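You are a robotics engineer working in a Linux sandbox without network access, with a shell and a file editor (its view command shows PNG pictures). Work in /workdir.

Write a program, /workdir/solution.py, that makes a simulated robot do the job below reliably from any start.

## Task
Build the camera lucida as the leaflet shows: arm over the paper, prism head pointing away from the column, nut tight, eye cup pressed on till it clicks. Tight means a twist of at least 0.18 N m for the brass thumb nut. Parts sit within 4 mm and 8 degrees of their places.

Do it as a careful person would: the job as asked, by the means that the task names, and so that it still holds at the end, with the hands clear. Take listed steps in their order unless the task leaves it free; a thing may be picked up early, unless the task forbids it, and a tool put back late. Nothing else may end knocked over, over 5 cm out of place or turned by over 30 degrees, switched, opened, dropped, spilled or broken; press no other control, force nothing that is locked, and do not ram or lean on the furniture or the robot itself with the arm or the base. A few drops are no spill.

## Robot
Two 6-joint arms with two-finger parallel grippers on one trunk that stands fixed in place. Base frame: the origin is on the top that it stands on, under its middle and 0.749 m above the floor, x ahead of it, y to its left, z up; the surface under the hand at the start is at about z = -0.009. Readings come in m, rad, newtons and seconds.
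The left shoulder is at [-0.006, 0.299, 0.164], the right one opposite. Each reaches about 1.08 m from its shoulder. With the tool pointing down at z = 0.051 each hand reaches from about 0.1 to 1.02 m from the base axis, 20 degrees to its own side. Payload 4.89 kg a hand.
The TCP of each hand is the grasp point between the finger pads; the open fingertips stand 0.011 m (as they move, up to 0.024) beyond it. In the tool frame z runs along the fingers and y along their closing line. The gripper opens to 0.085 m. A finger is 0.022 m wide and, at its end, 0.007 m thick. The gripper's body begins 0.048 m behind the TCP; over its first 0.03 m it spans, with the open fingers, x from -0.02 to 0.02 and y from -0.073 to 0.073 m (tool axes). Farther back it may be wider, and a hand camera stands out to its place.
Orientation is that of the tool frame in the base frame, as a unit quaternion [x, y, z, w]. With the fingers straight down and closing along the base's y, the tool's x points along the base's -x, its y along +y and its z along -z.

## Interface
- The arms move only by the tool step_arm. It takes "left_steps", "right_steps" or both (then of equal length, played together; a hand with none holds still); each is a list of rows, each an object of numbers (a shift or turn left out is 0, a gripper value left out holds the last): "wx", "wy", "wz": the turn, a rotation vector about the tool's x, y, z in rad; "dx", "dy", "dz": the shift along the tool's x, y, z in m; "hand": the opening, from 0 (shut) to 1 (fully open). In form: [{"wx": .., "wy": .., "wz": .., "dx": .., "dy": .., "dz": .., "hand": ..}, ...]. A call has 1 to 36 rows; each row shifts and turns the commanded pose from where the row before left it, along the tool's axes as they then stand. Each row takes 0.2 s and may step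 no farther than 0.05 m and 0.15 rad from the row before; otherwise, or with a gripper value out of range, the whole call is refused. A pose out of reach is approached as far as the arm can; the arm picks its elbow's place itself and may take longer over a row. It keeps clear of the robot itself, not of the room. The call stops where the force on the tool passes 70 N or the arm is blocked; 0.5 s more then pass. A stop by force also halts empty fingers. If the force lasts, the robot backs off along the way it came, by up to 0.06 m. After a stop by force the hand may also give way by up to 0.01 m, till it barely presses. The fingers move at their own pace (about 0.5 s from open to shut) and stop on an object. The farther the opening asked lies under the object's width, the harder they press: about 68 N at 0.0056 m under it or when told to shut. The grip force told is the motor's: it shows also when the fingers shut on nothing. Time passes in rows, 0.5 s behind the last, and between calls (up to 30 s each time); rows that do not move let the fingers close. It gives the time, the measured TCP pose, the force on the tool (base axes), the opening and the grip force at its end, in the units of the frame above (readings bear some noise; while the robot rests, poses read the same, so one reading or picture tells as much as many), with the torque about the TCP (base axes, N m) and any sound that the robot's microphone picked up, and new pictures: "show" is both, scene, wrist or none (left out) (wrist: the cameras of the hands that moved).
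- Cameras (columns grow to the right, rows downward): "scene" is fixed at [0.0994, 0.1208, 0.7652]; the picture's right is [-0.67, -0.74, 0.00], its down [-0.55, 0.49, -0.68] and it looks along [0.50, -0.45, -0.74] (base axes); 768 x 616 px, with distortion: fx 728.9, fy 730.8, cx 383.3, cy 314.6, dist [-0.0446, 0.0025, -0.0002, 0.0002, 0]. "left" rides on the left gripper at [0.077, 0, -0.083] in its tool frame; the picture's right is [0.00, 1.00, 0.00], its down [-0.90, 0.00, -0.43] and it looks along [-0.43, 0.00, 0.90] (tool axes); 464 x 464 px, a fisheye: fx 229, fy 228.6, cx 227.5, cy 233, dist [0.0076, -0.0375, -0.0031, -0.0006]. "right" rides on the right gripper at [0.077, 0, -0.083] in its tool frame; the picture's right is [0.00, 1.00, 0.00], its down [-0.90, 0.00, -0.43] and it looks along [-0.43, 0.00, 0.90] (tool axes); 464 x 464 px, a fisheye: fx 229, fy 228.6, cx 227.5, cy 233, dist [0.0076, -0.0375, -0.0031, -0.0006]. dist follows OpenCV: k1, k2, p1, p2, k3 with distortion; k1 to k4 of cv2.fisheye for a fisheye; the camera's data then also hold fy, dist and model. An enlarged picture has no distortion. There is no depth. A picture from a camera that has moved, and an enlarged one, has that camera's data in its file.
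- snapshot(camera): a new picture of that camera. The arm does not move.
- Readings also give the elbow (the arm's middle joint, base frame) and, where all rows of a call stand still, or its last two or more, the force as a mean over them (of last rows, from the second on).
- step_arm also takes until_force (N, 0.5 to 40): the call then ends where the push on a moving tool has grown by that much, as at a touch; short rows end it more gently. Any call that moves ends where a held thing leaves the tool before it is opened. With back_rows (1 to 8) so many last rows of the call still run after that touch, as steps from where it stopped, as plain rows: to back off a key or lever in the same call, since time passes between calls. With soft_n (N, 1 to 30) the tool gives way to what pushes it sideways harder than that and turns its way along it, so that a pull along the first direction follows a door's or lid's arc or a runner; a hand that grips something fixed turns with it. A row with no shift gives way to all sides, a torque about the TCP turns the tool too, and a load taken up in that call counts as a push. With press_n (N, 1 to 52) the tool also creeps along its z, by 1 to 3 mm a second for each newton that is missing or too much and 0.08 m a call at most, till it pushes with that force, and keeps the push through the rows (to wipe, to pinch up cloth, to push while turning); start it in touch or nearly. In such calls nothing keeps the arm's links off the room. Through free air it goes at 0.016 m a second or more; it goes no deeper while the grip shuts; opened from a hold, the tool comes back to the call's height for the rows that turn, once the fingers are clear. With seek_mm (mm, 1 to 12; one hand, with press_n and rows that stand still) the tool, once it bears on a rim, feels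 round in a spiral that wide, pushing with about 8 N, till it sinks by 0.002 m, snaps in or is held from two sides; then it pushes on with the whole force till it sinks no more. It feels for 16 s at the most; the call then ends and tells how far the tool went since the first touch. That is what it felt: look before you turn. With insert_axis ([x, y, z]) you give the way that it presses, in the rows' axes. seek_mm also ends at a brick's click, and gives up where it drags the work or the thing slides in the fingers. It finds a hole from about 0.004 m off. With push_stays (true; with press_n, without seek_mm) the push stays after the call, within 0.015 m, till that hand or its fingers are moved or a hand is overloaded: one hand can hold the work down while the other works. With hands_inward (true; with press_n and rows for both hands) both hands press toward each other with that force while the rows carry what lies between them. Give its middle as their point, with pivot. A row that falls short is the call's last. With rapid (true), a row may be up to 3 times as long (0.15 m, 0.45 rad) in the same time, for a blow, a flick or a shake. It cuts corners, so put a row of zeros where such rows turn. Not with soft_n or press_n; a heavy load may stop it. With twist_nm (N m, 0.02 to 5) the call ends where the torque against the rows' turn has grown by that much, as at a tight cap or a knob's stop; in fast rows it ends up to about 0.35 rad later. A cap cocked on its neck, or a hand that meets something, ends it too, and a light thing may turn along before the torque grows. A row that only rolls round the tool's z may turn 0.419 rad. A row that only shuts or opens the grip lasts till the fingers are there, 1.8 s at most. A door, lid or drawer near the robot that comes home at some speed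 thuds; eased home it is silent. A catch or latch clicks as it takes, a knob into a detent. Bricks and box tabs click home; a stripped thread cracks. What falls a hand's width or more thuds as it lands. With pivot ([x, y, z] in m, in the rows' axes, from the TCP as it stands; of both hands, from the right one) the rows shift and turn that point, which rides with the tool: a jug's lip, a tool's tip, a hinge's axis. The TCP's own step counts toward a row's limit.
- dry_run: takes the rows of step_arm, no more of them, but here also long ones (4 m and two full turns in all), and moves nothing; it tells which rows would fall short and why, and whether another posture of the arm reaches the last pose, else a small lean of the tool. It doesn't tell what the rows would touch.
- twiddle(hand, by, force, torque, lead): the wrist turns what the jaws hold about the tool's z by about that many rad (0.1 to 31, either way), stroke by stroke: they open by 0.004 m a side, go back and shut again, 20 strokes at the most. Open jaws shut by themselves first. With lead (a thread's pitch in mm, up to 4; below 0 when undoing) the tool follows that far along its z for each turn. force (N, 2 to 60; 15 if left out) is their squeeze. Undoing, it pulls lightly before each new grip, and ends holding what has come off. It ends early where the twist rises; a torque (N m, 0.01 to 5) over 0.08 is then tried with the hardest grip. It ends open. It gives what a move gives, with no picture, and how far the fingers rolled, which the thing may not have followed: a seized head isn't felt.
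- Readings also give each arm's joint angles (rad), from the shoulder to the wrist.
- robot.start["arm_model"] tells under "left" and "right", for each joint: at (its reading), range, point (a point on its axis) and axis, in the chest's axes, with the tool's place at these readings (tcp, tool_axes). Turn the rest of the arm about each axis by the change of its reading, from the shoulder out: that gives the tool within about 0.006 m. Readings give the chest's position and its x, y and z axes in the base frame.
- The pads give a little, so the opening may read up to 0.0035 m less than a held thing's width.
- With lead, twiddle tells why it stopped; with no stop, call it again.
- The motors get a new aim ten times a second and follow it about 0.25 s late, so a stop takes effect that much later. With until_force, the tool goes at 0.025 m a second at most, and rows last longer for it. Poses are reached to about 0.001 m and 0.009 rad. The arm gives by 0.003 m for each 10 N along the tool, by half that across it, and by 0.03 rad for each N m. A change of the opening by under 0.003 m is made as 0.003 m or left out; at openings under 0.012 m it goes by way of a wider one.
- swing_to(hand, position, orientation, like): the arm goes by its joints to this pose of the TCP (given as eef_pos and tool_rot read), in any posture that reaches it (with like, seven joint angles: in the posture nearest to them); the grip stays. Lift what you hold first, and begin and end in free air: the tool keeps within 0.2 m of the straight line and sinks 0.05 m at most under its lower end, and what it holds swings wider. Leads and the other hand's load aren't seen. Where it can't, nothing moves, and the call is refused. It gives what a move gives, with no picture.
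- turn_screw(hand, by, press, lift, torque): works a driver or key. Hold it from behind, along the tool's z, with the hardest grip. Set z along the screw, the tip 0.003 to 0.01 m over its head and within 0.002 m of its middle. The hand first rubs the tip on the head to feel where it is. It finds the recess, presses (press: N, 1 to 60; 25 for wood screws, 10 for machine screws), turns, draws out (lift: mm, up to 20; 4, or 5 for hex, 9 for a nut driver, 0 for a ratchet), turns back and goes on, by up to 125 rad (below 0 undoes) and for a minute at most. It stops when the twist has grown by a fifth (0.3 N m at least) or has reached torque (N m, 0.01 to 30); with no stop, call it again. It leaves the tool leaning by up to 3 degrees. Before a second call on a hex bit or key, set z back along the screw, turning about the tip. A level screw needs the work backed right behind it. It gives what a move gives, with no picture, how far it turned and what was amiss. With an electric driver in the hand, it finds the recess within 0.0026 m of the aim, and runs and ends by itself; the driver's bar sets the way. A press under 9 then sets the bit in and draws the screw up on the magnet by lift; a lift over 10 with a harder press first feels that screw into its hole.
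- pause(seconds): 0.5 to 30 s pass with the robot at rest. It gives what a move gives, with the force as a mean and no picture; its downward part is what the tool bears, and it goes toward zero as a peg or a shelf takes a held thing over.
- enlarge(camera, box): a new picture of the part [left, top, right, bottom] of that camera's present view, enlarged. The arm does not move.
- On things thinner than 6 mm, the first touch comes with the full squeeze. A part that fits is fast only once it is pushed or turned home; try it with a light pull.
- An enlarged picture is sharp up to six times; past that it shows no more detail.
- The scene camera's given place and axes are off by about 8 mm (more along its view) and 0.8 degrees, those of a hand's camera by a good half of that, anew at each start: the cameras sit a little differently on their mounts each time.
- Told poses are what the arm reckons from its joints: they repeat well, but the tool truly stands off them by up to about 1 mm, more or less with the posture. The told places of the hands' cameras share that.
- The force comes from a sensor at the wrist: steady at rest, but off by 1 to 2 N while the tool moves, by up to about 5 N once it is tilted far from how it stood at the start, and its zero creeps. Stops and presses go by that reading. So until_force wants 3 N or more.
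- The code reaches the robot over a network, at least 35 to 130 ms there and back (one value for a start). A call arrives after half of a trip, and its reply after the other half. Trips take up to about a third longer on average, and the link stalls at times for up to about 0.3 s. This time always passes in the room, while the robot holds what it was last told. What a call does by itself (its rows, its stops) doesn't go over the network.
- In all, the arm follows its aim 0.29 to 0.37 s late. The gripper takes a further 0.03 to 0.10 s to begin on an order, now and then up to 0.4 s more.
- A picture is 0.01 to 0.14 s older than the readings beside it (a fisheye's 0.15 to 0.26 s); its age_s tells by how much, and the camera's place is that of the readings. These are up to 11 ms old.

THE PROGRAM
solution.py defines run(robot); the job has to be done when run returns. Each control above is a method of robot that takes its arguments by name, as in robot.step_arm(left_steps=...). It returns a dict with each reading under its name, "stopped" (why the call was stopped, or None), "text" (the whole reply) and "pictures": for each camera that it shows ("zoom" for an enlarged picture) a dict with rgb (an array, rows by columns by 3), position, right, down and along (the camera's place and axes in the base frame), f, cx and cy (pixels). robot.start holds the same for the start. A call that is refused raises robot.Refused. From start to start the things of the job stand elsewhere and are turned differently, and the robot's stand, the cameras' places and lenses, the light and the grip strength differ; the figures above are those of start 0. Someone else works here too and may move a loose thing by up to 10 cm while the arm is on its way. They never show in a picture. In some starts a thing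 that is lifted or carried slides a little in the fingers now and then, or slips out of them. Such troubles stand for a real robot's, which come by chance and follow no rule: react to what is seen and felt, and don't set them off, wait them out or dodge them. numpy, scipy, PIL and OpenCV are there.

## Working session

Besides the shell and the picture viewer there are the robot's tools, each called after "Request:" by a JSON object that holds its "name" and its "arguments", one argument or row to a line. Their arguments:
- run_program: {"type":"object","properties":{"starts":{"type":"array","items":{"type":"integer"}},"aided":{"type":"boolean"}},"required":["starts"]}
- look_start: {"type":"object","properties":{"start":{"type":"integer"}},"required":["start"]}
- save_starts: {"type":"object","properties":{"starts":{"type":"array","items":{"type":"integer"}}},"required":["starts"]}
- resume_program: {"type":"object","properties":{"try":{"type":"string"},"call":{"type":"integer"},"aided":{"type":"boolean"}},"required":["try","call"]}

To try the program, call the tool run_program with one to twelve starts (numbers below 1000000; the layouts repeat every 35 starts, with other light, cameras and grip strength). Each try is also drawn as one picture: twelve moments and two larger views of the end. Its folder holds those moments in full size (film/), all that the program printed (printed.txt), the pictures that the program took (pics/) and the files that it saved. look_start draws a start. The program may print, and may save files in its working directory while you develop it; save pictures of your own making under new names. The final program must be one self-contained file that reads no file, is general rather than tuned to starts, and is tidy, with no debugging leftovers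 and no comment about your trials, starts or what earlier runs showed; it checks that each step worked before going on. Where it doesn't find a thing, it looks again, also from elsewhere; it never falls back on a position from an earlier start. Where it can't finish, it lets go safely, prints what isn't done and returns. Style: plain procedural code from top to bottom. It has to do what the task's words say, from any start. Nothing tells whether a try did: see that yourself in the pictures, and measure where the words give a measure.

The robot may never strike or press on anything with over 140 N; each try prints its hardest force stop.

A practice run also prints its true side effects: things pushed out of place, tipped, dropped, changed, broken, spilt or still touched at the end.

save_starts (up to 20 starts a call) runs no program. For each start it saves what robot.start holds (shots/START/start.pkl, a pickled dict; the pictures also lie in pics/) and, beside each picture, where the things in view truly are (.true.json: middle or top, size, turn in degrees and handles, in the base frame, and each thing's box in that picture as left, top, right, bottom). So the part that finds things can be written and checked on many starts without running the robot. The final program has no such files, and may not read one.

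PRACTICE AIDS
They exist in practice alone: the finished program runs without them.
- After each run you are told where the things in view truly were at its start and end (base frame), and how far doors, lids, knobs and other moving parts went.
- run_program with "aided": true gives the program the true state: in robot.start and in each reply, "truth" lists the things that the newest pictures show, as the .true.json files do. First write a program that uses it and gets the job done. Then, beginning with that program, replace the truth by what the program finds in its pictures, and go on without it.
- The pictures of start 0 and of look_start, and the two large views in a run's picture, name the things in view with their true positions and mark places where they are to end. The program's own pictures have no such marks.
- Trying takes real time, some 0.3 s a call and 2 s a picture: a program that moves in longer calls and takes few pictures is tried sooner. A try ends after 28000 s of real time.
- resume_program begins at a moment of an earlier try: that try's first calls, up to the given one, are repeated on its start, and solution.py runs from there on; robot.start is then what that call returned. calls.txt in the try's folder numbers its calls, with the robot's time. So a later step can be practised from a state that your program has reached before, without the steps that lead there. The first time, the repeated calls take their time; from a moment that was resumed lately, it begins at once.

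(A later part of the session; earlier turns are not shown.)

View /workdir/runs/046_start1021/film.png

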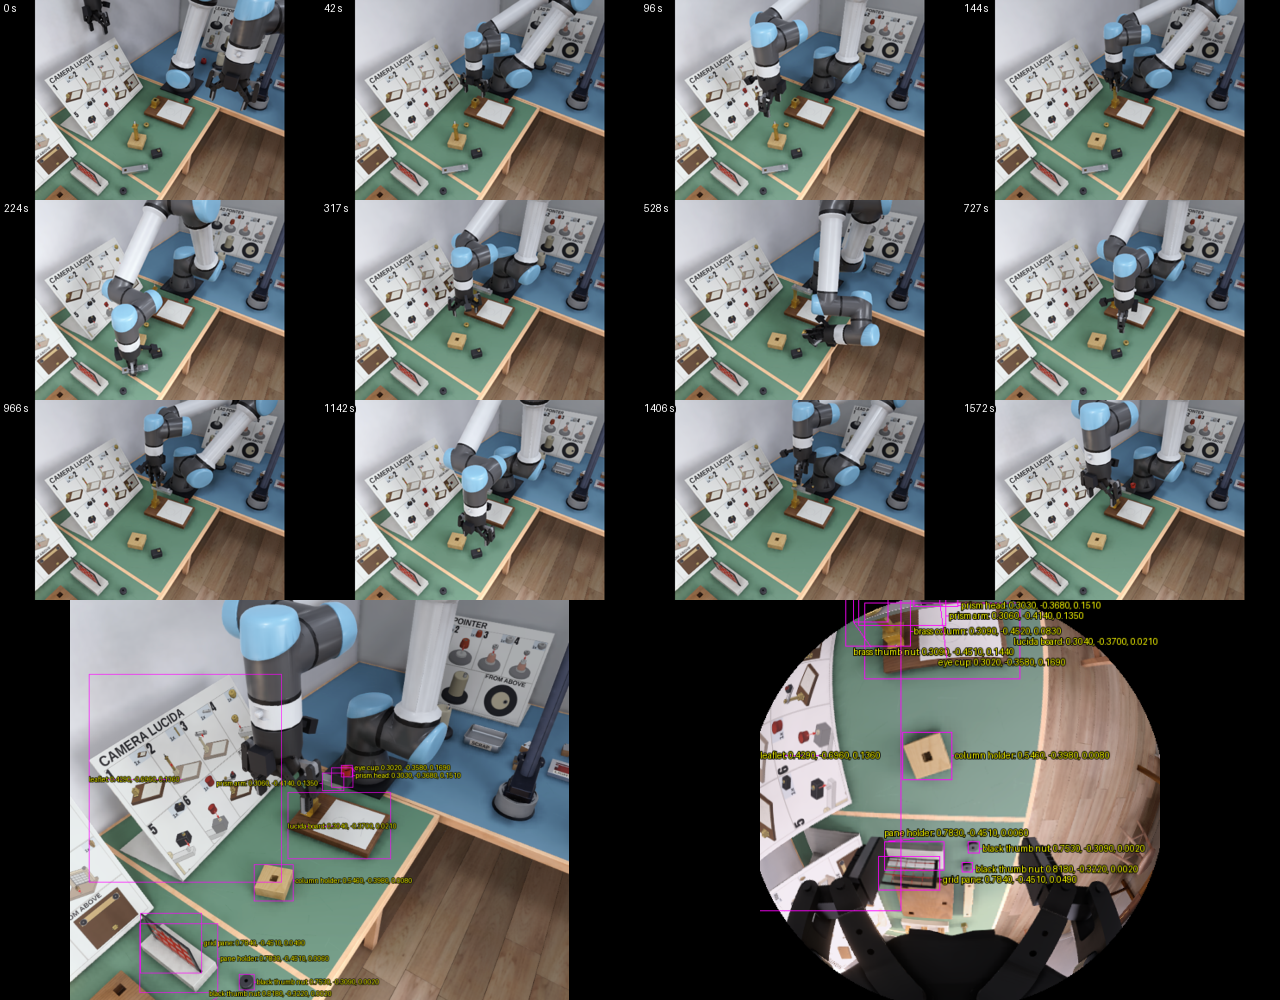

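```bash
cd /workdir && ls runs/046_start1021; for d in runs/046_start10{12..22}; do echo $d $(grep -ciE "click|snap" $d/calls.txt) $(grep -ciE "thud|crack" $d/calls.txt); done; tail -3 runs/046_start1021/calls.txt | cut -c1-200; sed -n 1,110p solution.py; grep -nE "log\(|mark\(|pickle|open\(|truth|start [0-9]" solution.py
```

```text
calls.txt
film
film.png
pics
printed.txt
solution.py
runs/046_start1012 20 0
runs/046_start1013 23 0
runs/046_start1014 23 0
runs/046_start1015 23 0
runs/046_start1016 24 0
runs/046_start1017 19 0
runs/046_start1018 25 0
runs/046_start1019 23 0
runs/046_start1020 19 0
runs/046_start1021 33 0
runs/046_start1022 21 0
846 1564.6 s step_arm
847 1564.6 s dry_run
848 1572.0 s step_arm
"""Builds the camera lucida with the right arm: column, arm, nut, prism head, eye cup.

Parts are found by fitting their edges to the hand camera's pictures, on the table, in the
fingers and again once in place. Lengths are in mm and poses are 4x4 matrices in the base frame.
"""
from itertools import chain, islice, product, takewhile

import cv2
import numpy as np
from numpy.linalg import inv, norm
from scipy.spatial.transform import Rotation

# What is known so far: the newest reading, the tool's pose, the parts' poses and so on.
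state = {}


class Failed(Exception):
    """A step did not work."""


# ---------------------------------------------------------------- poses

def frame(shift=(0, 0, 0), turn=(0, 0, 0)):
    pose = np.eye(4)
    pose[:3, :3] = cv2.Rodrigues(np.array(turn, float))[0]
    pose[:3, 3] = shift
    return pose


def spin(angle):
    return frame(turn=(0, 0, angle))


def along_z(distance):
    return frame((0, 0, distance))


def raised(pose, height):
    return along_z(height) @ pose


def apply(pose, points):
    return np.asarray(points, float) @ pose[:3, :3].T + pose[:3, 3]


def turn_of(pose):
    return Rotation.from_matrix(pose[:3, :3]).as_rotvec()


def yaw_of(pose):
    return np.arctan2(pose[1, 0], pose[0, 0])


def lean_of(pose):
    return np.arccos(np.clip(pose[2, 2], -1, 1))


DOWN = frame(turn=(0, np.pi, 0))                                            # fingers down
CAMERA = frame((76.4, 0, -83.25), (0, -0.4448, 0)) @ spin(np.pi / 2)        # told place on the tool


# ---------------------------------------------------------------- shapes
# A shape has edge samples (point, stretch of edge), convex solids (half spaces), which hide what is
# behind them, upright drums, whose outline depends on the view, and boxes (low, high corner).

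def line(a, b):
    a, b = np.array(a, float), np.array(b, float)
    steps = np.linspace(0.1, 0.9, int(np.clip(norm(b - a) / 1.6, 2, 22)))[:, None]
    return np.hstack([a + steps * (b - a), np.tile((b - a) / len(steps), (len(steps), 1))])


def oblong(x0, x1, y, z):
    ends = [(x0, -y, z), (x1, -y, z), (x1, y, z), (x0, y, z)]
    return {"edges": [line(ends[i - 1], ends[i]) for i in range(4)]}


def ring(r, z, x=0):
    a = np.linspace(0, 2 * np.pi, int(np.clip(6 * r, 16, 48)), endpoint=False)
    u, v = r * np.cos(a), r * np.sin(a)
    return {"edges": [np.stack([x + u, v, z + 0 * a, -v * a[1], u * a[1], 0 * a], 1)]}


def block(x0, x1, y, z0, z1, sides=True):
    edges = oblong(x0, x1, y, z1)["edges"]
    if sides:
        edges += oblong(x0, x1, y, z0)["edges"]
        edges += [line((u, v, z0), (u, v, z1)) for u in (x0, x1) for v in (-y, y)]
    solid = np.c_[np.vstack([np.eye(3), -np.eye(3)]), [x1, y, z1, -x0, y, -z0]]
    return {"edges": edges, "solids": [solid], "boxes": [[(x0, -y, z0), (x1, y, z1)]]}


def drum(r0, r1, z0, z1, x=0):
    a = np.linspace(0, 2 * np.pi, 24, endpoint=False)
    flare = (r1 - r0) / (z1 - z0)
    wall = np.stack([np.cos(a), np.sin(a), 0 * a - flare, 0.99 * r0 + x * np.cos(a) - flare * z0], 1)
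    return {"solids": [np.vstack([wall, (0, 0, 1, z1), (0, 0, -1, -z0)])],
            "drums": [(r0, r1, z0, z1, x)], "boxes": [[(x - r1, -r1, z0), (x + r1, r1, z1)]]}


def shape(*pieces):
    whole = {key: [item for piece in pieces for item in piece.get(key, [])]
             for key in ("edges", "solids", "drums", "boxes")}
    whole["boxes"] = np.array(whole["boxes"], float)
    return whole


# The kit's proportions; its size is measured. Each part's z is up as built and its x points
# from the column to the paper.
SHAPES = {
    "board": shape(block(-26.6, 203.2, 79.9, 0, 20.3, False), oblong(44, 193.2, 70.25, 21.9),
394:        smooth = cv2.GaussianBlur(np.log(view["image"]), (0, 0), 0.4 * step * per_mm)
428:    plan, points = from_above(view, np.log(np.float32(view["rgb"]) + 10), centre, 190, 2)
```

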